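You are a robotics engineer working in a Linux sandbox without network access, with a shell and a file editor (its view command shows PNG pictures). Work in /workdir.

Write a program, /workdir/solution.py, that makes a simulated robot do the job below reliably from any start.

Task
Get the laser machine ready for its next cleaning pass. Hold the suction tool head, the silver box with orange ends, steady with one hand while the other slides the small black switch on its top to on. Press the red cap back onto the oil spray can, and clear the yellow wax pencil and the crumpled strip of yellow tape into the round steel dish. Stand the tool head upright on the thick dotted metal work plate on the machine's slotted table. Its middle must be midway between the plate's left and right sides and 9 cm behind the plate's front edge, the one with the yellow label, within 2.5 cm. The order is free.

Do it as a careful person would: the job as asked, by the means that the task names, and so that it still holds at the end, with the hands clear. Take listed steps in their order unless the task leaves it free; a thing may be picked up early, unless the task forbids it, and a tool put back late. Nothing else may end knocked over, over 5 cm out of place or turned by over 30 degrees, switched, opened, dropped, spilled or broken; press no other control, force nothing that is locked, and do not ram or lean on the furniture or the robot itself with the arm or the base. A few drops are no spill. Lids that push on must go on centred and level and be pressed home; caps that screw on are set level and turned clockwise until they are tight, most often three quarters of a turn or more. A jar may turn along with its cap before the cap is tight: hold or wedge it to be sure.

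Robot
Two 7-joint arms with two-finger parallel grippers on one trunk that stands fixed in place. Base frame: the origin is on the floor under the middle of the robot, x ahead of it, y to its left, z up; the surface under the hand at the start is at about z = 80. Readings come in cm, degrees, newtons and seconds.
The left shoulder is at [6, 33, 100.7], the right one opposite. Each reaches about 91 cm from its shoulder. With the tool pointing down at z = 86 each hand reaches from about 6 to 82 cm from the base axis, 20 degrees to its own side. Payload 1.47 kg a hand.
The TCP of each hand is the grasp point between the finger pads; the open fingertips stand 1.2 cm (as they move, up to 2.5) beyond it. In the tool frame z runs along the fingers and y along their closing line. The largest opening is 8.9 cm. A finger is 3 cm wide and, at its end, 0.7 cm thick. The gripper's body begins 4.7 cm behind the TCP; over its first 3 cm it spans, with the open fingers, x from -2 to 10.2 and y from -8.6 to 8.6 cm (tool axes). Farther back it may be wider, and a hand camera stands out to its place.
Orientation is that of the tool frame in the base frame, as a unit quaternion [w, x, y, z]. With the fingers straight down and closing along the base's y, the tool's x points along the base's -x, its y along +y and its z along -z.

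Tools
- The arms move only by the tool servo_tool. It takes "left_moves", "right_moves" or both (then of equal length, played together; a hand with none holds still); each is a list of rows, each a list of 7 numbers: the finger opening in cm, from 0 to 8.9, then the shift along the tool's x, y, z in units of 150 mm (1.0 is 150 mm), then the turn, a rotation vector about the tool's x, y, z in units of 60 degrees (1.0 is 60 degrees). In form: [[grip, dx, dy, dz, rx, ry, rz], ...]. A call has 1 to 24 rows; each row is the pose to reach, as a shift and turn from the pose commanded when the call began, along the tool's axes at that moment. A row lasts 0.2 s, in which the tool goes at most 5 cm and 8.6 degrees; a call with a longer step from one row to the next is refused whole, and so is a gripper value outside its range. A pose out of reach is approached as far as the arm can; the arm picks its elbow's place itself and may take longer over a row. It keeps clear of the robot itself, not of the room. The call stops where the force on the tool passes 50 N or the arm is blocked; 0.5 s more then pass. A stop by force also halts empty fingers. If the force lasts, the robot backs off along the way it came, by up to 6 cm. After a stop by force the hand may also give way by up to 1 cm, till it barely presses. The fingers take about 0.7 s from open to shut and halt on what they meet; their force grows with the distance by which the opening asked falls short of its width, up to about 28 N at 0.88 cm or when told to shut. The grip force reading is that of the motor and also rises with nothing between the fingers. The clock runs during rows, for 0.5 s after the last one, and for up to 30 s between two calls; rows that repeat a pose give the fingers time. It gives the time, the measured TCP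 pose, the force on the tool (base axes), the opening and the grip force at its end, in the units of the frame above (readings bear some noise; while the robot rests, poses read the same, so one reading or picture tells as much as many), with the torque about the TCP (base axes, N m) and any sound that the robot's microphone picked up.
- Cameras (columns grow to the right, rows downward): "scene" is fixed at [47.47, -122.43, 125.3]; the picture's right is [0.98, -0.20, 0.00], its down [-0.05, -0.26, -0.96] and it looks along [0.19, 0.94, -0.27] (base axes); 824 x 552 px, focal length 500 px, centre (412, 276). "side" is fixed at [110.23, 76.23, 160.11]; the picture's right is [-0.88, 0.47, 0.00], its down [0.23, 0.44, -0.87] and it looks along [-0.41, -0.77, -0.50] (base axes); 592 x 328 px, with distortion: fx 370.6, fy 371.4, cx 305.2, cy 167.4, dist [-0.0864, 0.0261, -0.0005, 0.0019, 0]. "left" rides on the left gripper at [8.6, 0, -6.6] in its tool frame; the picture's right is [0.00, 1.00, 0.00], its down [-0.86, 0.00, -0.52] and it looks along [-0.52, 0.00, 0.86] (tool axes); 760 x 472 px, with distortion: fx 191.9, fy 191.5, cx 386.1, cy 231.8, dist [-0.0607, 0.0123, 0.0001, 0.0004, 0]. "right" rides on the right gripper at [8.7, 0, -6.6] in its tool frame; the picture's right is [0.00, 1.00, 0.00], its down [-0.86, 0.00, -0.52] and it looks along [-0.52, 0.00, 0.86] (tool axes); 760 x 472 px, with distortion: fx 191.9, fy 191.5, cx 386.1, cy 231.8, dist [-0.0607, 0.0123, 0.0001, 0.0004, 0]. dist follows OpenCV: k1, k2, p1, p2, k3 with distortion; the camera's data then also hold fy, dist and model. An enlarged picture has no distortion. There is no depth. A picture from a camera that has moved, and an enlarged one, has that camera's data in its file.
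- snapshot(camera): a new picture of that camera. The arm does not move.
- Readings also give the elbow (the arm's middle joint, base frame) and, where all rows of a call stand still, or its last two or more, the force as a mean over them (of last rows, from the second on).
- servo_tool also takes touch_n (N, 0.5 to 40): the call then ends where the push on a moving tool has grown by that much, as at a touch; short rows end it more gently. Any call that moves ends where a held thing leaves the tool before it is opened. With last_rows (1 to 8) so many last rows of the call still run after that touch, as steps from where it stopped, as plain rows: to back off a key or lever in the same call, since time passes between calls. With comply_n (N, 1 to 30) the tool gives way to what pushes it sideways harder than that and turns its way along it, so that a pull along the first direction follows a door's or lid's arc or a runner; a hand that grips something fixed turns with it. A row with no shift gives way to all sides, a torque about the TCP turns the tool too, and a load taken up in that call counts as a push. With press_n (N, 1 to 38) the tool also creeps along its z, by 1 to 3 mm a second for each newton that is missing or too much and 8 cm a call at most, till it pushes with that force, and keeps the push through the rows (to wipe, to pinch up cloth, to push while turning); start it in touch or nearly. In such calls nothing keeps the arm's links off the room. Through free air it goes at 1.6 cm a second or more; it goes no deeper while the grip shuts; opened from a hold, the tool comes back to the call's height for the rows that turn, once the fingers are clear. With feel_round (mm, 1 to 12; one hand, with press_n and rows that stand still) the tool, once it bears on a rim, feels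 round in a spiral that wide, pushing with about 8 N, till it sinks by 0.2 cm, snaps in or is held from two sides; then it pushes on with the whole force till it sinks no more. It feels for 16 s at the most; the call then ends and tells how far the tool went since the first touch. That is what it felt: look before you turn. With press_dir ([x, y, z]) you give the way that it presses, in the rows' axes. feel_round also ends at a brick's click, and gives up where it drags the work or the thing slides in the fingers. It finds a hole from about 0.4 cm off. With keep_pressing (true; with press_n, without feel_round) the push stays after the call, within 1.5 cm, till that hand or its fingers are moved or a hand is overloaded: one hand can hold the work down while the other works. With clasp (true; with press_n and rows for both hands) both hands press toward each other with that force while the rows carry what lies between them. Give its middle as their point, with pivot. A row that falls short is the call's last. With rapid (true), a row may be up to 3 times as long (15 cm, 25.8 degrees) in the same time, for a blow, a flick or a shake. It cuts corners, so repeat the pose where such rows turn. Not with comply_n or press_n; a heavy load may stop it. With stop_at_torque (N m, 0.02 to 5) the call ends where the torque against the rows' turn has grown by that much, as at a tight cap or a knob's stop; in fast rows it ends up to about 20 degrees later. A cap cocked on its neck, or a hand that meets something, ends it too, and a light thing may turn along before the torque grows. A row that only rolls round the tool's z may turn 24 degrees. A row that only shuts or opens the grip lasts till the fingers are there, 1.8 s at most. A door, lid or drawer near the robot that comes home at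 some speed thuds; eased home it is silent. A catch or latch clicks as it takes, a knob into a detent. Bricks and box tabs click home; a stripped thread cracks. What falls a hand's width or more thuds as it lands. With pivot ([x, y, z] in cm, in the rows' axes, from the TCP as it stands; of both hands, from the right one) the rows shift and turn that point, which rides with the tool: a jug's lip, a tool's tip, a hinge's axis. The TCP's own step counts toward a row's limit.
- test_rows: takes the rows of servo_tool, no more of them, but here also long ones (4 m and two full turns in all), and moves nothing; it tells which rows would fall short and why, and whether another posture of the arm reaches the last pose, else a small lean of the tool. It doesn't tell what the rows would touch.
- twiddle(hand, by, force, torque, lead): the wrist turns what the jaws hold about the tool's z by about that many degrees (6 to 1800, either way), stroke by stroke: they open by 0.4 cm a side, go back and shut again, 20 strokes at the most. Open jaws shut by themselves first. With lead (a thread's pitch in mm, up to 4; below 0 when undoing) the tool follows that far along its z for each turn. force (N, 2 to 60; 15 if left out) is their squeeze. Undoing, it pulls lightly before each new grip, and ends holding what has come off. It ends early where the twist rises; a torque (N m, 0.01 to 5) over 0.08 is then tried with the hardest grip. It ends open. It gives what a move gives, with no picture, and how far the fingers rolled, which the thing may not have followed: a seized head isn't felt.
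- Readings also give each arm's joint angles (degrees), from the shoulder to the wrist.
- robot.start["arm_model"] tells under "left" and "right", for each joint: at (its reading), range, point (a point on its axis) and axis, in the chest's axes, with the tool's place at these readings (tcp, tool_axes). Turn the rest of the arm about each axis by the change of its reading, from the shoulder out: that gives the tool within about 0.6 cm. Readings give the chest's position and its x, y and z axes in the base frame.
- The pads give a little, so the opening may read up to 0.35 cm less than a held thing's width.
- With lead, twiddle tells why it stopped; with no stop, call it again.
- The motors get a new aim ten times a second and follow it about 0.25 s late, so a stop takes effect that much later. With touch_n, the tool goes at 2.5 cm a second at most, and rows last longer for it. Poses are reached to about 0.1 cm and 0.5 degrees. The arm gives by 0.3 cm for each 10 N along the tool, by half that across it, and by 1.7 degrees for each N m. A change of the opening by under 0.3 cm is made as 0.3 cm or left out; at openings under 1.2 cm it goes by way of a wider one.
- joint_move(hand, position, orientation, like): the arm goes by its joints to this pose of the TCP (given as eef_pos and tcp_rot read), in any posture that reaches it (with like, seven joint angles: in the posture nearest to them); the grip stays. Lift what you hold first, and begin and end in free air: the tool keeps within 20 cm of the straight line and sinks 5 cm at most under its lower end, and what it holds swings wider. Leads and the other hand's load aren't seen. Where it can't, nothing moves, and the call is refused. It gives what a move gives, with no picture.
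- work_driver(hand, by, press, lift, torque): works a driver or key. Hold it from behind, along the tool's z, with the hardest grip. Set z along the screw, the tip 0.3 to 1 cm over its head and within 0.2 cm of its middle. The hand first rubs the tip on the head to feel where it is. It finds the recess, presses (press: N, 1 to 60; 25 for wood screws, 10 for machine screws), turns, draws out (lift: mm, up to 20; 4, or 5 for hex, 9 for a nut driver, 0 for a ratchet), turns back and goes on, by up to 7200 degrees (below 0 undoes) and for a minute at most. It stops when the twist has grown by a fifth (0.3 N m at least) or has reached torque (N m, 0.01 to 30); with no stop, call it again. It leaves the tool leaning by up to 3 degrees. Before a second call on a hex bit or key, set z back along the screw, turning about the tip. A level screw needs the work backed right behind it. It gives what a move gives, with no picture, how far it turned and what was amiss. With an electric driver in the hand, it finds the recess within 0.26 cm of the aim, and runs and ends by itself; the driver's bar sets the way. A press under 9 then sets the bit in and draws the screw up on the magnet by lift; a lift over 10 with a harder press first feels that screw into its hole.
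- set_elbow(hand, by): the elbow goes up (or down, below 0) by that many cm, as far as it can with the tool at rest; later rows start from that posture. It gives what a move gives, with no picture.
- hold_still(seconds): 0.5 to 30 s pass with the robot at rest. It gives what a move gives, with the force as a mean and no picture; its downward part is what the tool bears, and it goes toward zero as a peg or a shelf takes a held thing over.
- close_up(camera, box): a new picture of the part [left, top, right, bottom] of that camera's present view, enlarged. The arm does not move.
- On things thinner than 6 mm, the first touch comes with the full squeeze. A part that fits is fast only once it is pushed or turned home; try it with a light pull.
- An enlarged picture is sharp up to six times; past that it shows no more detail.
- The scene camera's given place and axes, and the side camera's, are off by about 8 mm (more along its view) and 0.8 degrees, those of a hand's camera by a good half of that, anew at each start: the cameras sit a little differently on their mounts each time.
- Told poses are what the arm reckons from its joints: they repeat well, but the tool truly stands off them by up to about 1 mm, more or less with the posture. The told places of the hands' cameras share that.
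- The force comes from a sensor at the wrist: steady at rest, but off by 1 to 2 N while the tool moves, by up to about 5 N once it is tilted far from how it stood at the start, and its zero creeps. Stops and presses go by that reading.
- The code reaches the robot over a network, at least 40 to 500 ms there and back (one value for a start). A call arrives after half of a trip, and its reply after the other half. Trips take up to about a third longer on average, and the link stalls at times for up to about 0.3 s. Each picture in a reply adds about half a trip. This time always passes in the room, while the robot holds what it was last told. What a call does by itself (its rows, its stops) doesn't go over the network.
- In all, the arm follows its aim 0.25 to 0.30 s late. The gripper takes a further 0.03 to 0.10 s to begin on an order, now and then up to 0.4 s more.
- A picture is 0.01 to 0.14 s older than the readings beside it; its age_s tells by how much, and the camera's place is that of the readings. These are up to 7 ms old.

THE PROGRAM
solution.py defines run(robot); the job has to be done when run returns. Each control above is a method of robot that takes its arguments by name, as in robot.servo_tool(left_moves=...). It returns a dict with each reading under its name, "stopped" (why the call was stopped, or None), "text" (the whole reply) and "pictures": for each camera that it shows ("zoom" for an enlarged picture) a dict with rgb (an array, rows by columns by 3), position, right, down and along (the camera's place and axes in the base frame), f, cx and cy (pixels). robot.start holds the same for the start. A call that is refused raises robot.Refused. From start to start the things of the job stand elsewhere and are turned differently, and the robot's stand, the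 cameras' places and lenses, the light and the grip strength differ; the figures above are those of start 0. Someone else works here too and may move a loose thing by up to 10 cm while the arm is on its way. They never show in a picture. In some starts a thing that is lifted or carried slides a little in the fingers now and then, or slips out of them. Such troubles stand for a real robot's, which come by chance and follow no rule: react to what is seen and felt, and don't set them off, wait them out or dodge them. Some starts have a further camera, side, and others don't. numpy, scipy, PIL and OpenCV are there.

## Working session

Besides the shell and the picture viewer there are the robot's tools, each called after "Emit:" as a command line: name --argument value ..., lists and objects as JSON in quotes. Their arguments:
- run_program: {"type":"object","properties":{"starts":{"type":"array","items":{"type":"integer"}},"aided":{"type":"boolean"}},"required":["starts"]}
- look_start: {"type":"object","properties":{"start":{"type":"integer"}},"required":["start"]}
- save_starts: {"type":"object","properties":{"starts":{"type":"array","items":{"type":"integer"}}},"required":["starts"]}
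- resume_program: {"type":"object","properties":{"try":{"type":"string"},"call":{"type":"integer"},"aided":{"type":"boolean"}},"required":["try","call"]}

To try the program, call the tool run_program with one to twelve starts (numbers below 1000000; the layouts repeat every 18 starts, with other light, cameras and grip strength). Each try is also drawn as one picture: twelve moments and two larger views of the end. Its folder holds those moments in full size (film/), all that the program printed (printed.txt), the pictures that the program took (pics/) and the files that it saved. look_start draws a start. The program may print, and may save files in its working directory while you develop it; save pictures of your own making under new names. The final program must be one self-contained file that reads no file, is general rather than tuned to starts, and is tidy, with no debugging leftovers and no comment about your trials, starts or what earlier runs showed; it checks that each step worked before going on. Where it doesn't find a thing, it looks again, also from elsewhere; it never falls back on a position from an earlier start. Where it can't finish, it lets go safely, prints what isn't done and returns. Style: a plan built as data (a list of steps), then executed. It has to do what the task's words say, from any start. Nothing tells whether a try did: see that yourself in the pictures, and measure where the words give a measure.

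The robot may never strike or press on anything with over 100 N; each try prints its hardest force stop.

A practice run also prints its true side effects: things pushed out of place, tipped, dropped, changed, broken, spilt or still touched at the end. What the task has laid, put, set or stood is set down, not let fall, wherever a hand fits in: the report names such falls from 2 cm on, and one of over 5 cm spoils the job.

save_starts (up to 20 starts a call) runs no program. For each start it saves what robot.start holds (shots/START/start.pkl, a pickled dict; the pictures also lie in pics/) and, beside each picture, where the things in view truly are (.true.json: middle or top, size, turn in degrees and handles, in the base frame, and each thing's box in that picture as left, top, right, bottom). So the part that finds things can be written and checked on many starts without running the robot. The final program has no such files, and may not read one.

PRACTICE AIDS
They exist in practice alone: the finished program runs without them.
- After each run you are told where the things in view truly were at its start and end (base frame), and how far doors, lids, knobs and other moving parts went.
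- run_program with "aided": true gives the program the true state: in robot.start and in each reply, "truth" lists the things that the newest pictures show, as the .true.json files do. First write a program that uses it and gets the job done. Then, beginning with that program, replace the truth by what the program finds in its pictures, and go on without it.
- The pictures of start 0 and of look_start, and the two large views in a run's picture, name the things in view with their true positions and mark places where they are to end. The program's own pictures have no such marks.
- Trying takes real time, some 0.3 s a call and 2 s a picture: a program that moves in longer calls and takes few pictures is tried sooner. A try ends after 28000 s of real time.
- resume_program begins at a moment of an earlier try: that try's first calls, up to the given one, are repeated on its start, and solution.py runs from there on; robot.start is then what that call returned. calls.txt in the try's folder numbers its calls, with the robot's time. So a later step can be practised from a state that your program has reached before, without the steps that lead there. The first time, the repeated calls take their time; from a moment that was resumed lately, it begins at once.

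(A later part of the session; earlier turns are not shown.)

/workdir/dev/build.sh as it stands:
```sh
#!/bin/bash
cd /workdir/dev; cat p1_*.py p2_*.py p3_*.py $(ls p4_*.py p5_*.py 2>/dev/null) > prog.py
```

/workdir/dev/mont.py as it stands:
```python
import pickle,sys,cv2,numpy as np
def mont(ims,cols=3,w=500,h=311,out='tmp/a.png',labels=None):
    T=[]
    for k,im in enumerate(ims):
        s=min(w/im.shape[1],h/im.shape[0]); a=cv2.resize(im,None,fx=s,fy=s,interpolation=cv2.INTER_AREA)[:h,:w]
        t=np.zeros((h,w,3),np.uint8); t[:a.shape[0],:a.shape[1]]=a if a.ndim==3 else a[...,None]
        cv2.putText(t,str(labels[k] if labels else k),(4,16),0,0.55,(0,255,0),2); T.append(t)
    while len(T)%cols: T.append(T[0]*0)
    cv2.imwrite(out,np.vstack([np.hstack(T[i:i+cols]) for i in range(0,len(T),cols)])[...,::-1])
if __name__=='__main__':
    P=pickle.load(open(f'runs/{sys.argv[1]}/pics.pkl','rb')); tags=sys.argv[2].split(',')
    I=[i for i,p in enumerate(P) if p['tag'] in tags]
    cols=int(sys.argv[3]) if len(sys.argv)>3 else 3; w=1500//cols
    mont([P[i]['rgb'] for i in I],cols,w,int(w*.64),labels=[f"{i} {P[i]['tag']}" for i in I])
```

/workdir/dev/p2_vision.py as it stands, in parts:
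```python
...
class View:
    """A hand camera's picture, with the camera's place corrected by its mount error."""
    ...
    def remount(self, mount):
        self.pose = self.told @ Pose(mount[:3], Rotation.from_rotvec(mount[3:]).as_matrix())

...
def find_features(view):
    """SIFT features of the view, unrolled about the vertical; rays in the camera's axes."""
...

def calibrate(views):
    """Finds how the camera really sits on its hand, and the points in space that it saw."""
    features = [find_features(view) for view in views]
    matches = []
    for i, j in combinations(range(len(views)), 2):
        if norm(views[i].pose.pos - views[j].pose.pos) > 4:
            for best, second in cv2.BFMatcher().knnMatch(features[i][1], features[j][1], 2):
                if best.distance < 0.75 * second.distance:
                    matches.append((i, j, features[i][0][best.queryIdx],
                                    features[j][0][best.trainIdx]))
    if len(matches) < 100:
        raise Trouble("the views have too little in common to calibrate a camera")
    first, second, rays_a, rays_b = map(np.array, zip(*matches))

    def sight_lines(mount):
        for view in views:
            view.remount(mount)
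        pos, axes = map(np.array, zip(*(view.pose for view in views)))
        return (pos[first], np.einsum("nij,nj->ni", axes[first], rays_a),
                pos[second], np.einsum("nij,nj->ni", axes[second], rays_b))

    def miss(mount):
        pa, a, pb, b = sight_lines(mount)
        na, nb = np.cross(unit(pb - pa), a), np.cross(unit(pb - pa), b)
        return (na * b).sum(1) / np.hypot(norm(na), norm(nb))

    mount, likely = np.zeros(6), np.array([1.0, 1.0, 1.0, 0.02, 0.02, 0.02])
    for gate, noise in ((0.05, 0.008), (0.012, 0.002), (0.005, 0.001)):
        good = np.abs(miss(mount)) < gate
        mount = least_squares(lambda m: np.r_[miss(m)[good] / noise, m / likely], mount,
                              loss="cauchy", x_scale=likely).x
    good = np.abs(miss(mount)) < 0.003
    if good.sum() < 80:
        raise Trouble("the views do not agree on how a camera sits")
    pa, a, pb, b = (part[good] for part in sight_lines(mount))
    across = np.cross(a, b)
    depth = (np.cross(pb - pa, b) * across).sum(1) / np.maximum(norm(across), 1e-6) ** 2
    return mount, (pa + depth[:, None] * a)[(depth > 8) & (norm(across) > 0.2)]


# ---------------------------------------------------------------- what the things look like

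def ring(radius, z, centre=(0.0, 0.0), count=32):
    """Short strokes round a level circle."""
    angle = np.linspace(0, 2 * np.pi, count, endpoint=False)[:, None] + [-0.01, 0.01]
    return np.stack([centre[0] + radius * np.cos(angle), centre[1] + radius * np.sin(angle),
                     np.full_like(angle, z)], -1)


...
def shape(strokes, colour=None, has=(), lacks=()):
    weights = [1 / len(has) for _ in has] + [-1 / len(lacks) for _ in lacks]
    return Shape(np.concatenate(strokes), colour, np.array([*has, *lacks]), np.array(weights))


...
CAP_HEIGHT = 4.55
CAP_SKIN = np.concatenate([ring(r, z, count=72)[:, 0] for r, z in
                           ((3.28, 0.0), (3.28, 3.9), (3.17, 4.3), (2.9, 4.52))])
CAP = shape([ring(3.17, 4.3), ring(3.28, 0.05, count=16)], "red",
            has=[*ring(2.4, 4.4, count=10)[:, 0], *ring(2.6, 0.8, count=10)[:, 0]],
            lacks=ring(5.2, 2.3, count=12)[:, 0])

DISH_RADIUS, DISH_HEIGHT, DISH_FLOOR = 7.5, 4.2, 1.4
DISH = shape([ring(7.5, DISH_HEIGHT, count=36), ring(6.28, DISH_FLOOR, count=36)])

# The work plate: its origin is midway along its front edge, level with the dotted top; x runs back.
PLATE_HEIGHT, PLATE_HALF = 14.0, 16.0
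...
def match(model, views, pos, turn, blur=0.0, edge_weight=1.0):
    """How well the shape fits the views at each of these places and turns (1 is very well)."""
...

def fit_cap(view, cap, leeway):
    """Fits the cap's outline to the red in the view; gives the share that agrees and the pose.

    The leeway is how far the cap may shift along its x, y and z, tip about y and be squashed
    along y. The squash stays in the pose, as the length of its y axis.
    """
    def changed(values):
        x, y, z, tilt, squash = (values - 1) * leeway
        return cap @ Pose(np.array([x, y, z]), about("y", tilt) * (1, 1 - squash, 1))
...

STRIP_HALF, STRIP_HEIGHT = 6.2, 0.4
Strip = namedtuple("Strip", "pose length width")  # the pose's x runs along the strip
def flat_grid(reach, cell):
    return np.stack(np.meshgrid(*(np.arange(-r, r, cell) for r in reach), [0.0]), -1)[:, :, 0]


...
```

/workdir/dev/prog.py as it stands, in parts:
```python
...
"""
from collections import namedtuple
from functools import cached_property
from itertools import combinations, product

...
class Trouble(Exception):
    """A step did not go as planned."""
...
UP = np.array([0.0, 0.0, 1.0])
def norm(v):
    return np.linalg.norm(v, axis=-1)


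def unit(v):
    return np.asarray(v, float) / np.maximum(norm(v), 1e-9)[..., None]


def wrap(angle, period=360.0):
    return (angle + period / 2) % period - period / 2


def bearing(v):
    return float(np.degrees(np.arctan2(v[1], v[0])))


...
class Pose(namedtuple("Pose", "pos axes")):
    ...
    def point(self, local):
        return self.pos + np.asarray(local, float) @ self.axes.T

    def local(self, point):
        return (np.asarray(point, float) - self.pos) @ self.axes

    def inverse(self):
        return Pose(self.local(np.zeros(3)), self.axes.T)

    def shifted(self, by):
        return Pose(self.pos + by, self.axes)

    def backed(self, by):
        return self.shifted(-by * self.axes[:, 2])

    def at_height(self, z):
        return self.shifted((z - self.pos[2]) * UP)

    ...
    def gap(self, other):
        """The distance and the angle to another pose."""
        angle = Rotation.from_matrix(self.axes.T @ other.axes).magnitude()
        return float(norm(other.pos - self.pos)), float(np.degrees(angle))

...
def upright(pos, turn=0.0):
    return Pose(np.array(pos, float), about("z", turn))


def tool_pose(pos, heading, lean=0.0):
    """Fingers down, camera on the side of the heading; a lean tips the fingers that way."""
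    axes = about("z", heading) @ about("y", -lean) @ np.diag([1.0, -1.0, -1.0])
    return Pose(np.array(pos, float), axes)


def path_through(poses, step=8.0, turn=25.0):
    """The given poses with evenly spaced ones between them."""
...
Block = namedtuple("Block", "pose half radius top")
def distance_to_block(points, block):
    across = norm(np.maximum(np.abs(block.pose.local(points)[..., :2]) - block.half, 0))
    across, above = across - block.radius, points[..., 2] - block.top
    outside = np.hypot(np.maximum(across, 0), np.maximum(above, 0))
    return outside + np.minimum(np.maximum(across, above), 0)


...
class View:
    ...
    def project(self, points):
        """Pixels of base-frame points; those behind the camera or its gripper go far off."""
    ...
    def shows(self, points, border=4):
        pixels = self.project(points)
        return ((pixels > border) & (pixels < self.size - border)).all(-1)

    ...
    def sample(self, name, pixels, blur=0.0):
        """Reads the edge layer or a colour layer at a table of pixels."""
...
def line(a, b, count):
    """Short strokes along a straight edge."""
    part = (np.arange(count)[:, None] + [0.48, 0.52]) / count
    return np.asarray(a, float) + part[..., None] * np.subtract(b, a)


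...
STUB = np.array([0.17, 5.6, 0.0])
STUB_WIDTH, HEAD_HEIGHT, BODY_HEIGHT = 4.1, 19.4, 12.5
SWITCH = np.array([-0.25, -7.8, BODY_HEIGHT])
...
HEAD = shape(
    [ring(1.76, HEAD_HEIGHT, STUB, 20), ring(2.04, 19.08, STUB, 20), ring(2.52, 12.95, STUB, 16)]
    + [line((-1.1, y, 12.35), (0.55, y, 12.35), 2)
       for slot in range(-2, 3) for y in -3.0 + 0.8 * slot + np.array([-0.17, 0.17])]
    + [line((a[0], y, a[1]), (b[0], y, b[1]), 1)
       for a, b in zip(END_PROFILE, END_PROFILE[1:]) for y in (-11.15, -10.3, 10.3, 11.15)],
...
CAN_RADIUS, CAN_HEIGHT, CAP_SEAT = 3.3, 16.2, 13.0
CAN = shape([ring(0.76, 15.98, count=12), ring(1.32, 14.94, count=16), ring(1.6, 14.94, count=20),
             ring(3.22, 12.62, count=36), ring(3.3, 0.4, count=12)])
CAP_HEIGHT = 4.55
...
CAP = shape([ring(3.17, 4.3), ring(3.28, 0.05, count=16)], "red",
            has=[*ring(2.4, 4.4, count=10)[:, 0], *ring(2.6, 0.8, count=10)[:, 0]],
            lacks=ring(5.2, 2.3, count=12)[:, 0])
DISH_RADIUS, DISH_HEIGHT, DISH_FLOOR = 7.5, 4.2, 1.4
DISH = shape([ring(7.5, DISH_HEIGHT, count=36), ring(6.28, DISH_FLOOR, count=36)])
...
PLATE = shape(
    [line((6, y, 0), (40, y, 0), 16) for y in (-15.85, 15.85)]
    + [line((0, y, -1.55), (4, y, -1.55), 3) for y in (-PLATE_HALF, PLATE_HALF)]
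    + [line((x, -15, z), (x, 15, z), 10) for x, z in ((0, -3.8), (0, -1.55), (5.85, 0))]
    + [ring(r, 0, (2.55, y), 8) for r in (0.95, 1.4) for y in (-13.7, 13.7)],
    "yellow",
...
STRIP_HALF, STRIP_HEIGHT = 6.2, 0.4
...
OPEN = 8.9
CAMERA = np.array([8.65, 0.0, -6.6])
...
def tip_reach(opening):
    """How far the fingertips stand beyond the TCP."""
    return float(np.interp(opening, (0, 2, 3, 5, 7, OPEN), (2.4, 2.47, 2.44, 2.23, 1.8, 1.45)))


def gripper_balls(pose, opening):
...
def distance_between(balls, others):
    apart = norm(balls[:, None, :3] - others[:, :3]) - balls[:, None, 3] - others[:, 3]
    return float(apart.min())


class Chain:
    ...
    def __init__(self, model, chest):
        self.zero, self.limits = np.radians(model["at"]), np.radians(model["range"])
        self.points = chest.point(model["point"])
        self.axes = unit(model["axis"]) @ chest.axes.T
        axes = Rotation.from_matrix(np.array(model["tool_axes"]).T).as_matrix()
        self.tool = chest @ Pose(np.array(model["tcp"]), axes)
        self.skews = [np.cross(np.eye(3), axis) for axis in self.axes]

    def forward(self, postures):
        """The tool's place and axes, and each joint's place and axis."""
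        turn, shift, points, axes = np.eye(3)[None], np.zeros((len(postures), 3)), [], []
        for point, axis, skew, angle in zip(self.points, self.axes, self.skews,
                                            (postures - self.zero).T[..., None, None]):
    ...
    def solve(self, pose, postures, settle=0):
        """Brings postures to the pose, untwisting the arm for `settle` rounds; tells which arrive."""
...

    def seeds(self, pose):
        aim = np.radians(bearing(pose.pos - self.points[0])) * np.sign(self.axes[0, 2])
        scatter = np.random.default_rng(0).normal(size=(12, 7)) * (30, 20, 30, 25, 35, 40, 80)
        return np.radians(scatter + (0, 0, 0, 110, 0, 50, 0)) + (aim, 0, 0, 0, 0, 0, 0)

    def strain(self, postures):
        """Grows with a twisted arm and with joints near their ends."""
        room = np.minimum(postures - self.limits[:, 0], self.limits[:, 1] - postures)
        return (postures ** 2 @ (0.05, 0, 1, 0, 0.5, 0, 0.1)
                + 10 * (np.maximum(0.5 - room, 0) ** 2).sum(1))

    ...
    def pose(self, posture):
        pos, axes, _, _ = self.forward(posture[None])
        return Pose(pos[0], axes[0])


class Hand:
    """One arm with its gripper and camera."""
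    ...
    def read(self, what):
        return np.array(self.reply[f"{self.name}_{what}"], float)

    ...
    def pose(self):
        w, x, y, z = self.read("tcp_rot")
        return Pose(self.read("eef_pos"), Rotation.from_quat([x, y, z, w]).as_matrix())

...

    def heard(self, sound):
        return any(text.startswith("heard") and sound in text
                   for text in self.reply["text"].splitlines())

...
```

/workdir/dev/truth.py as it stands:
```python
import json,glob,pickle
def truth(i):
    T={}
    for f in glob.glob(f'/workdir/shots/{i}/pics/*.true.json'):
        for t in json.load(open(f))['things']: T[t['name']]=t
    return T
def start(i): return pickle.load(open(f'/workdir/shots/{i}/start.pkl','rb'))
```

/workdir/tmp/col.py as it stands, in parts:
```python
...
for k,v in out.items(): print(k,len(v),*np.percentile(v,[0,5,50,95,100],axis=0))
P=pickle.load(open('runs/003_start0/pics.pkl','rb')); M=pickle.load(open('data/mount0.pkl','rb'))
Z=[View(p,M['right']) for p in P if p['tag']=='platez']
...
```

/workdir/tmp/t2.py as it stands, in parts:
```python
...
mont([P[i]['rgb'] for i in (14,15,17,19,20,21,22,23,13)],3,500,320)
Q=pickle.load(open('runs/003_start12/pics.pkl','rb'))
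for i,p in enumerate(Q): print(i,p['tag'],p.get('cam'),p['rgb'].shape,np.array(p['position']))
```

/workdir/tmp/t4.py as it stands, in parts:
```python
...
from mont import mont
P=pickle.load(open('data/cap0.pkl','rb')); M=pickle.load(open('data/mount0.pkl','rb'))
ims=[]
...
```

View /workdir/tmp/a.png

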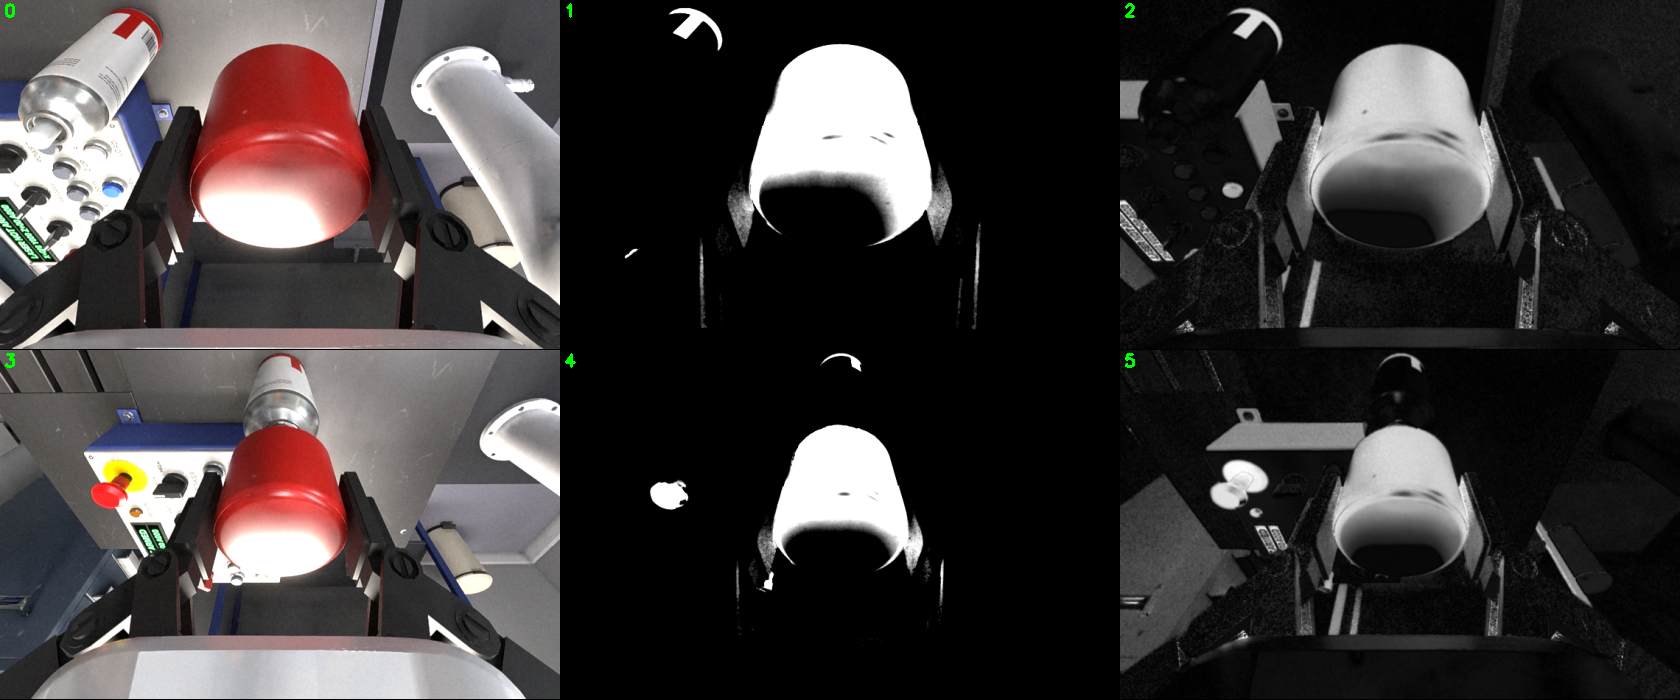

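```bash
cd /workdir; python3 - <<'E'
s=open('dev/p2_vision.py').read()
i=s.index('def fit_cap'); j=s.index('STRIP_HALF, STRIP_HEIGHT')
s=s[:i]+'''def locate_held_cap(view, guess):
    """Where the cap sits between the fingers; the guess's x points to the camera's side."""
    shifts = flat_grid((2.0, 2.0), 0.04)[:, (0, 2, 1)]
    pos = guess.point(shifts)
    scores = match(HELD_CAP, [view], pos, np.full(len(pos), guess.turn), blur=1.0)
    best = (scores - 0.05 * norm(shifts)).argmax()
    return scores[best], upright(pos[best], guess.turn)


'''+s[j:]
s=s.replace('''def ring(radius, z, centre=(0.0, 0.0), count=32):
    """Short strokes round a level circle."""
    angle = np.linspace(0, 2 * np.pi, count, endpoint=False)[:, None] + [-0.01, 0.01]
''','''def ring(radius, z, centre=(0.0, 0.0), count=32, arc=(0, 360)):
    """Short strokes round a level circle, or along an arc of it."""
    angle = np.radians(np.linspace(*arc, 2 * count + 1)[1::2, None] + [-0.5, 0.5])
''')
s=s.replace('''CAP_SKIN = np.concatenate([ring(r, z, count=72)[:, 0] for r, z in
                           ((3.28, 0.0), (3.28, 3.9), (3.17, 4.3), (2.9, 4.52))])
''','')
s=s.replace('''            lacks=ring(5.2, 2.3, count=12)[:, 0])
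''','''            lacks=ring(5.2, 2.3, count=12)[:, 0])
HELD_CAP = shape([ring(3.28, 0.02, count=16, arc=(-45, 45)),
                  ring(3.0, 4.48, count=16, arc=(135, 225))], "red",
                 has=ring(3.28, 0.35, count=8, arc=(-40, 40))[:, 0],
                 lacks=ring(3.28, -0.35, count=8, arc=(-40, 40))[:, 0])
''')
i=s.index('def calibrate'); j=s.index('# ---------------------------------------------------------------- what the things')
s=s[:i]+'''def calibrate(views):
    """Finds how the camera really sits on its hand, and the points in space that it saw."""
    features = [find_features(view) for view in views]
    matches = []
    for i, j in combinations(range(len(views)), 2):
        if norm(views[i].pose.pos - views[j].pose.pos) > 4:
            for best, second in cv2.BFMatcher().knnMatch(features[i][1], features[j][1], 2):
                if best.distance < 0.88 * second.distance:
                    matches.append((i, j, features[i][0][best.queryIdx],
                                    features[j][0][best.trainIdx]))
    if len(matches) < 100:
        raise Trouble("the views have too little in common to calibrate a camera")
    first, second, rays_a, rays_b = map(np.array, zip(*matches))

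    def sight_lines(mount):
        for view in views:
            view.remount(mount)
        pos, axes = map(np.array, zip(*(view.pose for view in views)))
        return (pos[first], np.einsum("nij,nj->ni", axes[first], rays_a),
                pos[second], np.einsum("nij,nj->ni", axes[second], rays_b))

    def miss(mount):
        pa, a, pb, b = sight_lines(mount)
        na, nb = np.cross(unit(pb - pa), a), np.cross(unit(pb - pa), b)
        return (na * b).sum(1) / np.hypot(norm(na), norm(nb))

    mount, likely = np.zeros(6), np.array([1.0, 1.0, 1.0, 0.02, 0.02, 0.02])
    for gate, noise in ((0.05, 0.008), (0.012, 0.002), (0.005, 0.001)):
        good = np.abs(miss(mount)) < gate
        mount = least_squares(lambda m: np.r_[miss(m)[good] / noise, m / likely], mount,
                              loss="cauchy", x_scale=likely).x
    good = np.abs(miss(mount)) < 0.003
    if good.sum() < 60:
        raise Trouble("the views do not agree on how a camera sits")
    pa, a, pb, b = (part[good] for part in sight_lines(mount))
    across = np.cross(a, b)
    depth = (np.cross(pb - pa, b) * across).sum(1) / np.maximum(norm(across), 1e-6) ** 2
    return mount, (pa + depth[:, None] * a)[(depth > 8) & (norm(across) > 0.12)]


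'''+s[j:]
open('dev/p2_vision.py','w').write(s)
E
bash dev/build.sh; cat > tmp/t3.py <<'E'
import sys; sys.path.insert(0,'dev')
import prog
from prog import *
import pickle,time
from mont import mont
np.set_printoptions(precision=2,suppress=True,linewidth=200)
P=pickle.load(open('data/cap0.pkl','rb')); M=pickle.load(open('data/mount0.pkl','rb'))
for i in (19,21,23):
    v=View(P[i],M['left']); T={t['name']:t for t in P[i]['truth']}; c=np.array(T['lid']['centre']); 
    tp=upright(c-[0,0,2.28],-90)
    for off in ((0,0,0),(0,0.7,0),(0,0,1),(0,0,-1),(0,.6,.8)):
        sh,p=locate_held_cap(v,tp.shifted(off)); print(i,off,round(sh,2),p.pos-tp.pos)
import matplotlib; matplotlib.use('Agg'); import matplotlib.pyplot as plt
fig,ax=plt.subplots(2,1,figsize=(13,11))
for k,r in enumerate(('003_start0','003_start12')):
    Q=pickle.load(open(f'runs/{r}/pics.pkl','rb')); A=[];C=[]
    for c in ('left','right'):
        V=[View(p,np.zeros(6)) for p in Q if p['tag']=='cal' and p['cam']==c]; t=time.time()
        m,cl=calibrate(V); print(r,c,len(V),m[:3],np.degrees(m[3:]),len(cl),time.time()-t); A+=V; C.append(cl)
    C=np.vstack(C); C=C[(C[:,2]>78)&(C[:,2]<110)]
    s=ax[k].scatter(-C[:,1],C[:,0],c=C[:,2],cmap='jet',s=10,vmin=78,vmax=100); ax[k].set_xlim(-80,80); ax[k].set_ylim(0,90); plt.colorbar(s)
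plt.tight_layout(); plt.savefig('tmp/a.png')
E
python3 tmp/t3.py
```

```text
Traceback (most recent call last):
  File "/workdir/tmp/t3.py", line 12, in <module>
    sh,p=locate_held_cap(v,tp.shifted(off)); print(i,off,round(sh,2),p.pos-tp.pos)
         ~~~~~~~~~~~~~~~^^^^^^^^^^^^^^^^^^^
  File "/workdir/dev/prog.py", line 394, in locate_held_cap
    scores = match(HELD_CAP, [view], pos, np.full(len(pos), guess.turn), blur=1.0)
  File "/workdir/dev/prog.py", line 343, in match
    ends = model.strokes.reshape(-1, 3) @ axes + pos[part, None]
           ~~~~~~~~~~~~~~~~~~~~~~~~~~~~~~~~~~~~^~~~~~~~~~~~~~~~~
ValueError: operands could not be broadcast together with shapes (100,64,3) (100,1,3,3) 
```

```bash
cd /workdir; sed -i 's/shifts = flat_grid((2.0, 2.0), 0.04)\[:, (0, 2, 1)\]/shifts = flat_grid((2.0, 2.0), 0.04).reshape(-1, 3)[:, (0, 2, 1)]/' dev/p2_vision.py; bash dev/build.sh; python3 tmp/t3.py
```

```text
19 (0, 0, 0) 1.45 [ 0.    0.08 -0.04]
19 (0, 0.7, 0) 1.45 [ 0.    0.06 -0.04]
19 (0, 0, 1) 1.45 [ 0.    0.08 -0.04]
19 (0, 0, -1) 1.45 [ 0.    0.08 -0.04]
19 (0, 0.6, 0.8) 1.45 [ 0.    0.08 -0.04]
21 (0, 0, 0) 1.73 [ 0.    0.16 -0.04]
21 (0, 0.7, 0) 1.73 [ 0.    0.14 -0.04]
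21 (0, 0, 1) 1.73 [ 0.    0.16 -0.04]
21 (0, 0, -1) 1.73 [ 0.    0.16 -0.04]
21 (0, 0.6, 0.8) 1.73 [ 0.    0.16 -0.04]
23 (0, 0, 0) 1.47 [ 0.    0.24 -0.08]
23 (0, 0.7, 0) 1.46 [ 0.    0.26 -0.08]
23 (0, 0, 1) 1.47 [ 0.    0.24 -0.08]
23 (0, 0, -1) 1.47 [ 0.    0.24 -0.08]
23 (0, 0.6, 0.8) 1.47 [ 0.    0.24 -0.08]Traceback (most recent call last):
  File "/workdir/tmp/t3.py", line 13, in <module>
    import matplotlib; matplotlib.use('Agg'); import matplotlib.pyplot as plt
    ^^^^^^^^^^^^^^^^^
ModuleNotFoundError: No module named 'matplotlib'
```

```bash
cd /workdir; cat > dev/plot.py <<'E'
import cv2,numpy as np
def cloud(C,s=5):
    im=np.full((95*s,160*s,3),60,np.uint8)
    for g in range(0,100,10): cv2.line(im,(0,(95-g)*s),(160*s,(95-g)*s),(80,80,80))
    for g in range(-80,81,10): cv2.line(im,((80-g)*s,0),((80-g)*s,95*s),(80,80,80) if g else (120,120,120))
    for p in C[np.argsort(C[:,2])]:
        c=cv2.applyColorMap(np.uint8([[np.clip((p[2]-78)/22*255,0,255)]]),cv2.COLORMAP_JET)[0,0][::-1]
        cv2.circle(im,(int((80-p[1])*s),int((95-p[0])*s)),3,c.tolist(),-1)
    return im
E
cat > tmp/t5.py <<'E'
import sys; sys.path.insert(0,'dev')
from prog import *
import pickle,time,plot
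from mont import mont
np.set_printoptions(precision=2,suppress=True,linewidth=200)
ims=[]
for k,r in enumerate(('003_start0','003_start12')):
    Q=pickle.load(open(f'runs/{r}/pics.pkl','rb')); A=[];C=[]
    for c in ('left','right'):
        V=[View(p,np.zeros(6)) for p in Q if p['tag']=='cal' and p['cam']==c]; t=time.time()
        m,cl=calibrate(V); print(r,c,len(V),m[:3],np.degrees(m[3:]),len(cl),time.time()-t,[len(find_features(v)[0]) for v in V]); A+=V; C.append(cl)
    C=np.vstack(C); C=C[(C[:,2]>78)&(C[:,2]<110)]; ims.append(plot.cloud(C))
mont(ims,2,800,475)
E
python3 tmp/t5.py
```

```text
003_start0 left 5 [ 0.11 -0.38 -0.21] [-0.1  -0.4   0.09] 484 1.4526243209838867 [1439, 1120, 800, 1224, 944]
003_start0 right 5 [ 0.02  0.31 -0.33] [ 0.14  0.06 -0.12] 433 1.3948044776916504 [1169, 1260, 862, 1183, 828]
003_start12 left 5 [-0.18 -0.35 -0.07] [-0.01 -0.17 -0.53] 287 1.3097167015075684 [918, 790, 676, 760, 678]
003_start12 right 5 [ 0.27 -0.38  0.91] [0.1  0.01 0.71] 216 1.3331482410430908 [983, 737, 511, 729, 735]
```

View /workdir/tmp/a.png

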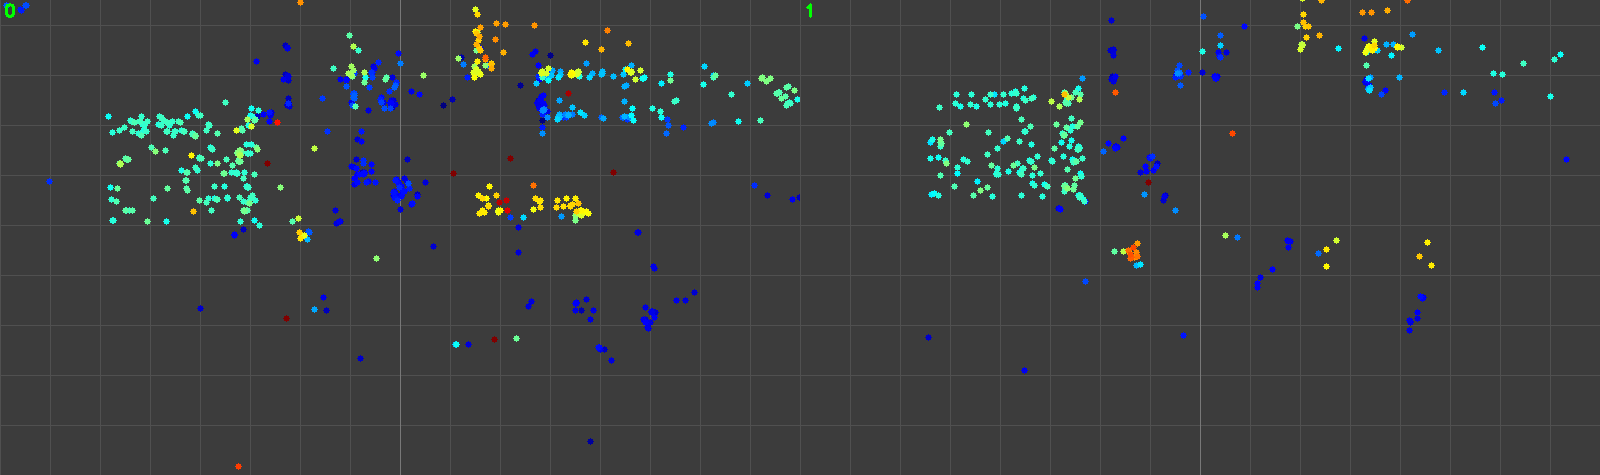

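```bash
cd /workdir; cat > dev/p4_planning.py <<'E'
# ---------------------------------------------------------------- the scene

BENCH_MIDDLE, BENCH_REACH = np.array([40.0, -5.0, 80.0]), (28.0, 62.0)
TRAVEL_HEIGHT = 31.0
STRIPS = ("tape", "pencil")

# Each rigid thing: its shape, the turn to search over, and the least score that counts as seen.
Kind = namedtuple("Kind", "shape turns least")
KINDS = {"head": Kind(HEAD, 180, 0.6), "can": Kind(CAN, 0, 0.25), "cap": Kind(CAP, 0, 0.7),
         "dish": Kind(DISH, 0, 0.25), "plate": Kind(PLATE, 16, 0.4)}

# The room that things take: owner, middle in its axes, half sides, radius and height.
SOLIDS = {"head": ("head", (0, 0, 0), (3.25, 11.25), 0.0, 12.8),
          "stub": ("head", STUB, (0, 0), 2.1, HEAD_HEIGHT),
          "can": ("can", (0, 0, 0), (0, 0), CAN_RADIUS, CAN_HEIGHT),
          "cap": ("cap", (0, 0, 0), (0, 0), CAN_RADIUS, CAP_HEIGHT),
          "dish": ("dish", (0, 0, 0), (0, 0), DISH_RADIUS, DISH_HEIGHT),
          "tape": ("tape", (0, 0, 0), (STRIP_HALF - 0.6, 0), 0.6, STRIP_HEIGHT),
          "pencil": ("pencil", (0, 0, 0), (STRIP_HALF - 0.6, 0), 0.4, STRIP_HEIGHT),
          "table": ("plate", (24, 0, 0), (30, 45), 0.0, -1.0),
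          "laser": ("plate", (43.5, 0, 0), (30, 45), 0.0, 100.0),
          "hoses": ("plate", (0, -44, 0), (4, 11), 0.0, 100.0)}


class Scene:
    """Where the bench and the things were last seen, and what else is in the way."""

    def __init__(self):
        self.bench, self.poses, self.views = BENCH_MIDDLE[2], {}, []
        self.clutter = cKDTree(np.zeros((1, 3)))

    def supposing(self, **poses):
        scene = copy(self)
        scene.poses = {**self.poses, **poses}
        return scene

    def blocks(self, ignore=()):
        return [Block(self.poses[owner] @ upright(middle), half, radius,
                      self.poses[owner].pos[2] + height)
                for name, (owner, middle, half, radius, height) in SOLIDS.items()
                if owner in self.poses and name not in ignore]

    def room(self, balls, ignore=(), more=()):
        """The least gap between the balls and anything that is not ignored."""
        gaps = [distance_to_block(balls[:, :3], block) for block in [*self.blocks(ignore), *more]]
        gaps.append(self.clutter.query(balls[:, :3])[0] - 1.0)
        return float((np.min(gaps, axis=0) - balls[:, 3]).min())

    def keep_clutter(self, cloud):
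        """Keeps the points that show something else standing on the bench."""
        height = cloud[:, 2] - self.bench
        cloud = cloud[(height > 1.5) & (height < 14)]
        for block in self.blocks():
            cloud = cloud[distance_to_block(cloud, block) > 2.5]
        cloud = cloud[cKDTree(cloud).query_ball_point(cloud, 4.0, return_length=True) > 4]
        self.clutter = cKDTree(np.vstack([np.zeros(3), *(cloud - 2 * k * UP for k in range(5))]))

    def unevenness(self, points):
        """Tells a bare stretch of bench (near 0) from one with something lying on it."""
        strengths = [np.where(view.shows(points),
                              norm(view.sample("edges", view.project(points), 1.0)), 1.0)
                     for view in self.views]
        return float(np.percentile(np.percentile(strengths, 20, axis=0), 98))


# ---------------------------------------------------------------- choosing a way to move

# A way to do something: the tool's poses in order, the things that it may come close to, and
# the balls through which a load passes.
Option = namedtuple("Option", "cost hand poses opening ignore load", defaults=[np.zeros((0, 4))])


def crowding(room):
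    return np.inf if room < 0.3 else 0.12 * max(5.0 - room, 0.0) ** 2


def overhead(scene, hand, pose):
    """The pose at travel height from which the hand comes down to this one."""
    high = pose.at_height(max(scene.bench + TRAVEL_HEIGHT, pose.pos[2] + 3))
    while hand.stretch(high) > 0.92:
        high = high.shifted(unit((hand.shoulder - high.pos) * (1, 1, 0)))
    return high


def rank(scene, options, other_balls, hands, posture=None):
    """The options that are clear and in reach, best first, each with its arm's postures."""
    pillars, rated, ranked = [hand.pillar for hand in hands], [], []
    for option in options:
        if max(map(option.hand.stretch, option.poses)) < 1.04:
            balls = np.vstack([option.load] + [gripper_balls(pose, option.opening)
                                               for pose in path_through(option.poses, 4.0)])
            room = min(scene.room(balls, option.ignore, pillars),
                       distance_between(balls, other_balls(option.hand)))
            rated.append((option.cost + crowding(room), option))
    for cost, option in sorted(rated, key=lambda pair: pair[0]):
        if cost == np.inf or len(ranked) >= 8:
            break
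        chain = option.hand.chain
        track = chain.follow(path_through(option.poses, 12.0), posture)
        if track is not None:
            balls = np.vstack([chain.balls(step) for step in track])
            room = min(scene.room(balls), distance_between(balls, other_balls(option.hand)),
                       (balls[:, 2] - balls[:, 3]).min() - scene.bench)
            cost += crowding(room) + 0.3 * chain.strain(track).max()
            if cost < np.inf:
                ranked.append((cost, option, track))
    return [(option, track) for _, option, track in sorted(ranked, key=lambda entry: entry[0])]


STUB_GRIP = STUB + 16.7 * UP
GOAL_DEPTH, GOAL_SLACK = 9.2, 1.6
CAP_GRIP, CAP_SQUEEZE = 3.2, 5.6
STRIP_OPENING = 3.5
HEAD_BALLS = np.array([(0, y, 3.25, 3.25) for y in (-8, -4, 0, 4, 8)])


def stub_approach(scene, hand, heading, lean):
    """The poses that lead to a grasp on the head's stub."""
    grasp = tool_pose(scene.poses["head"].point(STUB_GRIP), heading, lean)
    return [overhead(scene, hand, grasp.backed(12)), grasp.backed(12), grasp.backed(6), grasp]


def hold_options(scene, hand):
    head = scene.poses["head"]
    outward = bearing(head.point(STUB) - hand.shoulder)
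    for swerve, lean in product((0, -15, 15, -30, 30), (45, 60, 75, 30)):
        poses = stub_approach(scene, hand, outward + swerve, lean)
        reach_over = norm(head.local(poses[-1].point(CAMERA))[:2] - SWITCH[:2])
        yield Option(abs(swerve) / 40 + abs(lean - 50) / 40 + max(15 - reach_over, 0) / 2,
                     hand, poses, OPEN, ["stub"])


def push_options(scene, hand):
    """Shut fingers come down beside the slider, with their flat side toward it."""
    head = scene.poses["head"]
    for heading, lean in product((head.turn, head.turn + 180), (0, 15, 30)):
        pose = tool_pose(head.point(SWITCH + (0, 2.3, 0)), heading, lean)
        pose = pose.shifted(-pose.axes @ (-0.7 * (lean > 0), 0, tip_reach(0)))
        hover = pose.shifted(7 * UP)
        yield Option(lean / 15, hand, [overhead(scene, hand, hover), hover, pose], 0.0, ["head"])


def carry_options(scene, hands, goal):
    """The head goes by its stub: up, across, down at the goal, and the hand backs off."""
    head = scene.poses["head"]
    height = max(head.pos[2], goal.pos[2]) + 2.5
    way = [head.at_height(height), goal.at_height(height), goal]
    load = np.vstack([np.column_stack([pose.point(HEAD_BALLS[:, :3]), HEAD_BALLS[:, 3]])
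                      for pose in path_through([head, *way], 4.0)])
    load = load[load[:, 2] < scene.bench + CAN_HEIGHT + 3]
    for hand, swerve, lean in product(hands, (0, -15, 15, -30, 30), (65, 55, 75, 45, 30, 15)):
        heading = bearing(goal.point(STUB) - hand.shoulder) + head.turn - goal.turn + swerve
        poses = stub_approach(scene, hand, heading, lean)
        poses += [pose @ head.inverse() @ poses[-1] for pose in way]
        yield Option(abs(swerve) / 40 + abs(lean - 62) / 40, hand, [*poses, poses[-1].backed(12)],
                     OPEN, ["head", "stub", "table"], load)


def head_spots(scene):
    """Bare places on the bench for the head, the nearest first."""
    head, plate = scene.poses["head"], scene.poses["plate"]
    turn = head.turn + wrap(plate.turn - head.turn, 180)
    spots = [upright((x, y, scene.bench), turn) for x in np.arange(40, plate.pos[0] - 16, 3.0)
             for y in np.arange(-36, 16, 4.0)]
    for spot in sorted(spots, key=lambda spot: norm(spot.pos - head.pos)):
        balls = np.column_stack([spot.point(HEAD_BALLS[:, :3] * (1, 1, 0)), HEAD_BALLS[:, 3]])
        if (scene.room(balls, ["head", "stub"]) > 3
                and scene.unevenness(spot.point(flat_grid((4.5, 12.5), 0.5))) < 0.2):
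            yield spot


def pick_options(scene, hands, name, target):
    """Grasps on the cap or a strip from which the same hand can go on to the target."""
    thing = scene.poses[name]
    if name == "cap":
        grips, opening, leans = product([0.0], range(0, 360, 20)), OPEN, [0]
        height = CAP_GRIP
    else:
        grips, opening, leans = product([0.0, -2.0, 2.0], (0, 180)), STRIP_OPENING, [0, 25]
        height = tip_reach(opening) - STRIP_HEIGHT
    for (shift, heading), hand, lean in product(grips, hands, leans):
        grasp = thing @ tool_pose((shift, 0, height), heading, lean)
        swing = bearing(target - hand.shoulder) - bearing(thing.pos - hand.shoulder)
        ahead = tool_pose(target, thing.turn + heading + swing, lean)
        poses = [overhead(scene, hand, grasp), grasp.shifted(12 * UP),
                 grasp.shifted((6.5 if name == "cap" else 3) * UP), grasp,
                 overhead(scene, hand, grasp), ahead.at_height(scene.bench + 25)]
        twist = abs(wrap(thing.turn + heading - bearing(thing.pos - hand.shoulder)))
        yield Option(abs(shift) / 2 + lean / 15 + twist / 150 + 2 * hand.stretch(poses[-1]) ** 4,
                     hand, poses, opening, [name])


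def laying_options(scene, hand, name, held):
    """Ways to lay the held strip on the dish's floor, beside one that is there."""
    dish = scene.poses["dish"]
    inside = [pose for other, pose in scene.poses.items() if other in STRIPS and other != name
              and norm((pose.pos - dish.pos)[:2]) < DISH_RADIUS]
    if inside:
        lying = upright(dish.pos, inside[0].turn)
        side = -np.copysign(1.4, lying.local(inside[0].pos)[1])
        places = [lying @ upright((0, side, 0), flip) for flip in (0, 180)]
    else:
        places = [dish @ upright((0, 0, 0), turn) @ upright((0, 0.7, 0))
                  for turn in range(0, 360, 20)]
    ends = [np.column_stack([held.point([(x, 0, 0) for x in (-5.5, 0, 5.5)]), np.full(3, 0.7)])][0]
    for place, height in product(places, (10, 16, 25)):
        down = place.shifted((DISH_FLOOR + STRIP_HEIGHT) * UP) @ held.inverse()
        way = [hand.pose, *(pose.at_height(scene.bench + height) for pose in (hand.pose, down))]
        load = np.vstack([np.column_stack([pose.point(ends[:, :3]), ends[:, 3]])
                          for pose in path_through(way, 4.0)])
        yield Option(hand.pose.gap(down)[1] / 150 + height / 15, hand, [*way, down], 2.5,
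                     ["dish", *STRIPS], load)


def capping_options(scene, hand, held):
    """Ways to bring the camera, and then the held cap, over the can."""
    can = scene.poses["can"]
    for turn in range(-180, 180, 20):
        down = upright(can.pos + CAP_SEAT * UP, (hand.pose @ held).turn + turn) @ held.inverse()
        over = down.shifted((CAN_HEIGHT - CAP_SEAT + 2.5) * UP)
        viewing = over.shifted(-CAMERA[0] * over.axes[:, 0] * (1, 1, 0))
        yield Option(abs(turn) / 100, hand,
                     [hand.pose, hand.pose.at_height(over.pos[2]), viewing, over, down], 7.5,
                     ["can", "cap"])


E
python3 - <<'E'
s=open('/workdir/dev/p3_arms.py').read()
s=s.replace('''    def seeds(self, pose):
        aim = np.radians(bearing(pose.pos - self.points[0])) * np.sign(self.axes[0, 2])
        scatter = np.random.default_rng(0).normal(size=(12, 7)) * (30, 20, 30, 25, 35, 40, 80)
        return np.radians(scatter + (0, 0, 0, 110, 0, 50, 0)) + (aim, 0, 0, 0, 0, 0, 0)
''','''    def follow(self, path, posture=None):
        """The easiest run of postures along the path, from this posture or any; None if none."""
        if posture is None:
            aim = bearing(path[0].pos - self.points[0]) * np.sign(self.axes[0, 2])
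            scatter = np.random.default_rng(0).normal(size=(12, 7)) * (30, 20, 30, 25, 35, 40, 80)
            postures, arrived = self.solve(path[0], np.radians(scatter + (aim, 0, 0, 90, 0, 70, 0)), 25)
            tracks = postures[arrived, None]
        else:
            tracks = posture[None, None]
        for pose in path[1:]:
            if len(tracks):
                postures, arrived = self.solve(pose, tracks[:, -1], 2)
                arrived &= np.abs(postures - tracks[:, -1]).max(1) < 1.2
                tracks = np.concatenate([tracks, postures[:, None]], 1)[arrived]
        return min(tracks, key=lambda track: self.strain(track).max(), default=None)
''')
s=s.replace('''    def heard(self, sound):''','''    def stretch(self, pose):
        """How far the wrist is from the shoulder at this pose, as a part of the arm's length."""
        return float(norm(pose.backed(self.chain.wrist).pos - self.shoulder)) / self.chain.length

    def balls(self, posture=None):
        posture = self.posture if posture is None else posture
        return np.vstack([self.chain.balls(posture),
                          gripper_balls(self.chain.pose(posture), self.opening)])

    def heard(self, sound):''')
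s=s.replace('''        self.skews = [np.cross(np.eye(3), axis) for axis in self.axes]
''','''        self.skews = [np.cross(np.eye(3), axis) for axis in self.axes]
        wrist = self.tool.local(self.points[4])
        self.wrist = -wrist[2]
        self.length = (norm(self.points[3] - self.points[1]) + norm(self.points[4] - self.points[3])
                       + norm(wrist[:2]))
''')
open('/workdir/dev/p3_arms.py','w').write(s)
s=open('/workdir/dev/p1_geometry.py').read()
s=s.replace("from collections import namedtuple\n","from collections import namedtuple\nfrom copy import copy\n").replace("import cached_property","import cached_property, partial")
open('/workdir/dev/p1_geometry.py','w').write(s)
E
bash dev/build.sh
cat > dev/fake.py <<'E'
import sys; sys.path.insert(0,'/workdir/dev')
from prog import *
from truth import *
class R: pass
def setup(i):
    r=R(); r.start=start(i); hands=[Hand(r,n) for n in('left','right')]
    T=truth(i%18+18); T.update(truth(i)); sc=Scene()
    def xy(n,z,turn=0): return upright([*T[n]['centre'][:2],z],turn)
    sc.poses=dict(head=xy('suction tool head',80),can=xy('penetrating oil can',80),cap=xy('lid',80) if 'lid' in T else upright((32,22,80)),dish=xy('steel parts dish',80),
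      tape=xy('crumpled tape',80.4,T['crumpled tape']['yaw']),pencil=xy('wax pencil',80.4,T['wax pencil']['yaw']+90),plate=xy('metal work plate',94).shifted(np.array([-23.15,-2.8,0])))
    return sc,hands
E
cat > tmp/p1.py <<'E'
import sys; sys.path.insert(0,'dev')
from fake import *
import time
np.set_printoptions(precision=0,suppress=True,linewidth=200)
def desc(r,k=3):
    if not r: return 'NONE'
    o,t=r[0]; p=o.poses[k]; return f"{o.hand.name[0]} h{bearing(p.axes[:,1])+90:.0f} l{np.degrees(np.arccos(-p.axes[2,2])):.0f} n{len(r)}"
for i in range(18):
    sc,H=setup(i); t=time.time()
    if i==0: print(H[0].chain.wrist,H[0].chain.length)
    far=lambda h: np.array([[20,-h.side*58,112,5.]])
    goal=sc.poses['plate']@upright((GOAL_DEPTH,0,0))
    hold=rank(sc,hold_options(sc,H[0]),far,H); s=f'{i} hold {desc(hold)}'
    if hold:
        B=H[0].balls(hold[0][1][-1]); s+=' push '+desc(rank(sc,push_options(sc,H[1]),lambda h:B,H),2)
    s+=' | carry '+desc(rank(sc,carry_options(sc,H,goal),far,H))
    for n,tg in (('tape','dish'),('pencil','dish'),('cap','can')):
        s+=f' | {n} '+desc(rank(sc,pick_options(sc,H,n,sc.poses[tg].pos),far,H))
    print(s,round(time.time()-t,1))
E
python3 tmp/p1.py
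```

```text
24.684912287088775 72.48267550619782
0 hold l h-48 l60 n8 push r h0 l0 n3 | carry r h5 l55 n8 | tape r h-4 l0 n8 | pencil r h28 l0 n8 | cap l h-40 l0 n8 2.9
1 hold l h-45 l60 n8 push r h0 l0 n6 | carry r h9 l55 n8 | tape r h242 l0 n8 | pencil l h171 l0 n8 | cap l h20 l0 n8 2.6
2 hold l h-35 l60 n8 push r h0 l0 n6 | carry r h5 l55 n8 | tape r h42 l0 n6 | pencil l h179 l0 n8 | cap l h20 l0 n8 3.2
3 hold l h-24 l60 n8 push r h0 l0 n3 | carry r h9 l55 n8 | tape l h-85 l0 n8 | pencil l h250 l0 n8 | cap l h140 l0 n5 2.8
4 hold l h-49 l60 n8 push r h0 l0 n3 | carry r h9 l55 n7 | tape r h70 l0 n8 | pencil l h183 l0 n8 | cap l h-60 l0 n8 2.5
5 hold l h-52 l60 n8 push r h0 l0 n5 | carry r h6 l75 n8 | tape r h33 l0 n8 | pencil l h-89 l0 n6 | cap l h-40 l0 n8 2.2
6 hold l h-40 l60 n8 push r h0 l0 n6 | carry r h9 l75 n8 | tape l h35 l0 n8 | pencil l h257 l0 n8 | cap l h-20 l0 n8 2.3
7 hold l h-45 l75 n8 push r h0 l0 n4 | carry r h16 l55 n8 | tape l h-74 l0 n8 | pencil l h-88 l0 n8 | cap l h-20 l0 n8 3.1
8 hold l h-31 l75 n8 push r h0 l0 n5 | carry r h22 l75 n8 | tape r h-64 l0 n8 | pencil l h269 l0 n8 | cap l h260 l0 n7 2.6
9 hold l h-36 l45 n8 push r h0 l0 n5 | carry r h7 l55 n8 | tape r h-57 l0 n8 | pencil l h205 l0 n8 | cap l h200 l0 n5 2.8
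10 hold l h-48 l60 n8 push r h0 l0 n6 | carry r h16 l55 n8 | tape l h231 l0 n8 | pencil l h177 l0 n8 | cap l h120 l0 n7 2.7
11 hold l h-41 l45 n8 push r h0 l0 n6 | carry r h2 l75 n8 | tape r h14 l0 n8 | pencil r h-62 l0 n8 | cap r h100 l0 n8 2.5
12 hold l h-59 l60 n8 push r h0 l0 n4 | carry NONE | tape r h150 l0 n5 | pencil l h-36 l0 n8 | cap l h20 l0 n8 2.3
13 hold l h-42 l75 n8 push r h0 l0 n6 | carry r h5 l75 n8 | tape l h-43 l0 n8 | pencil l h-48 l0 n8 | cap l h0 l0 n8 2.0
14 hold l h-46 l75 n8 push r h0 l0 n4 | carry l h-8 l55 n8 | tape l h17 l0 n8 | pencil l h-85 l0 n8 | cap l h140 l0 n3 2.2
15 hold l h-46 l45 n8 push r h0 l0 n6 | carry r h6 l55 n8 | tape r h-74 l0 n8 | pencil l h20 l0 n8 | cap r h80 l0 n8 2.8
16 hold l h-52 l60 n8 push r h0 l0 n3 | carry r h-10 l55 n4 | tape r h-83 l0 n8 | pencil r h-18 l0 n6 | cap l h20 l0 n8 2.8
17 hold l h-54 l60 n8 push r h0 l0 n3 | carry r h9 l45 n8 | tape r h70 l25 n4 | pencil l h-41 l0 n8 | cap l h-40 l0 n8 2.4
```

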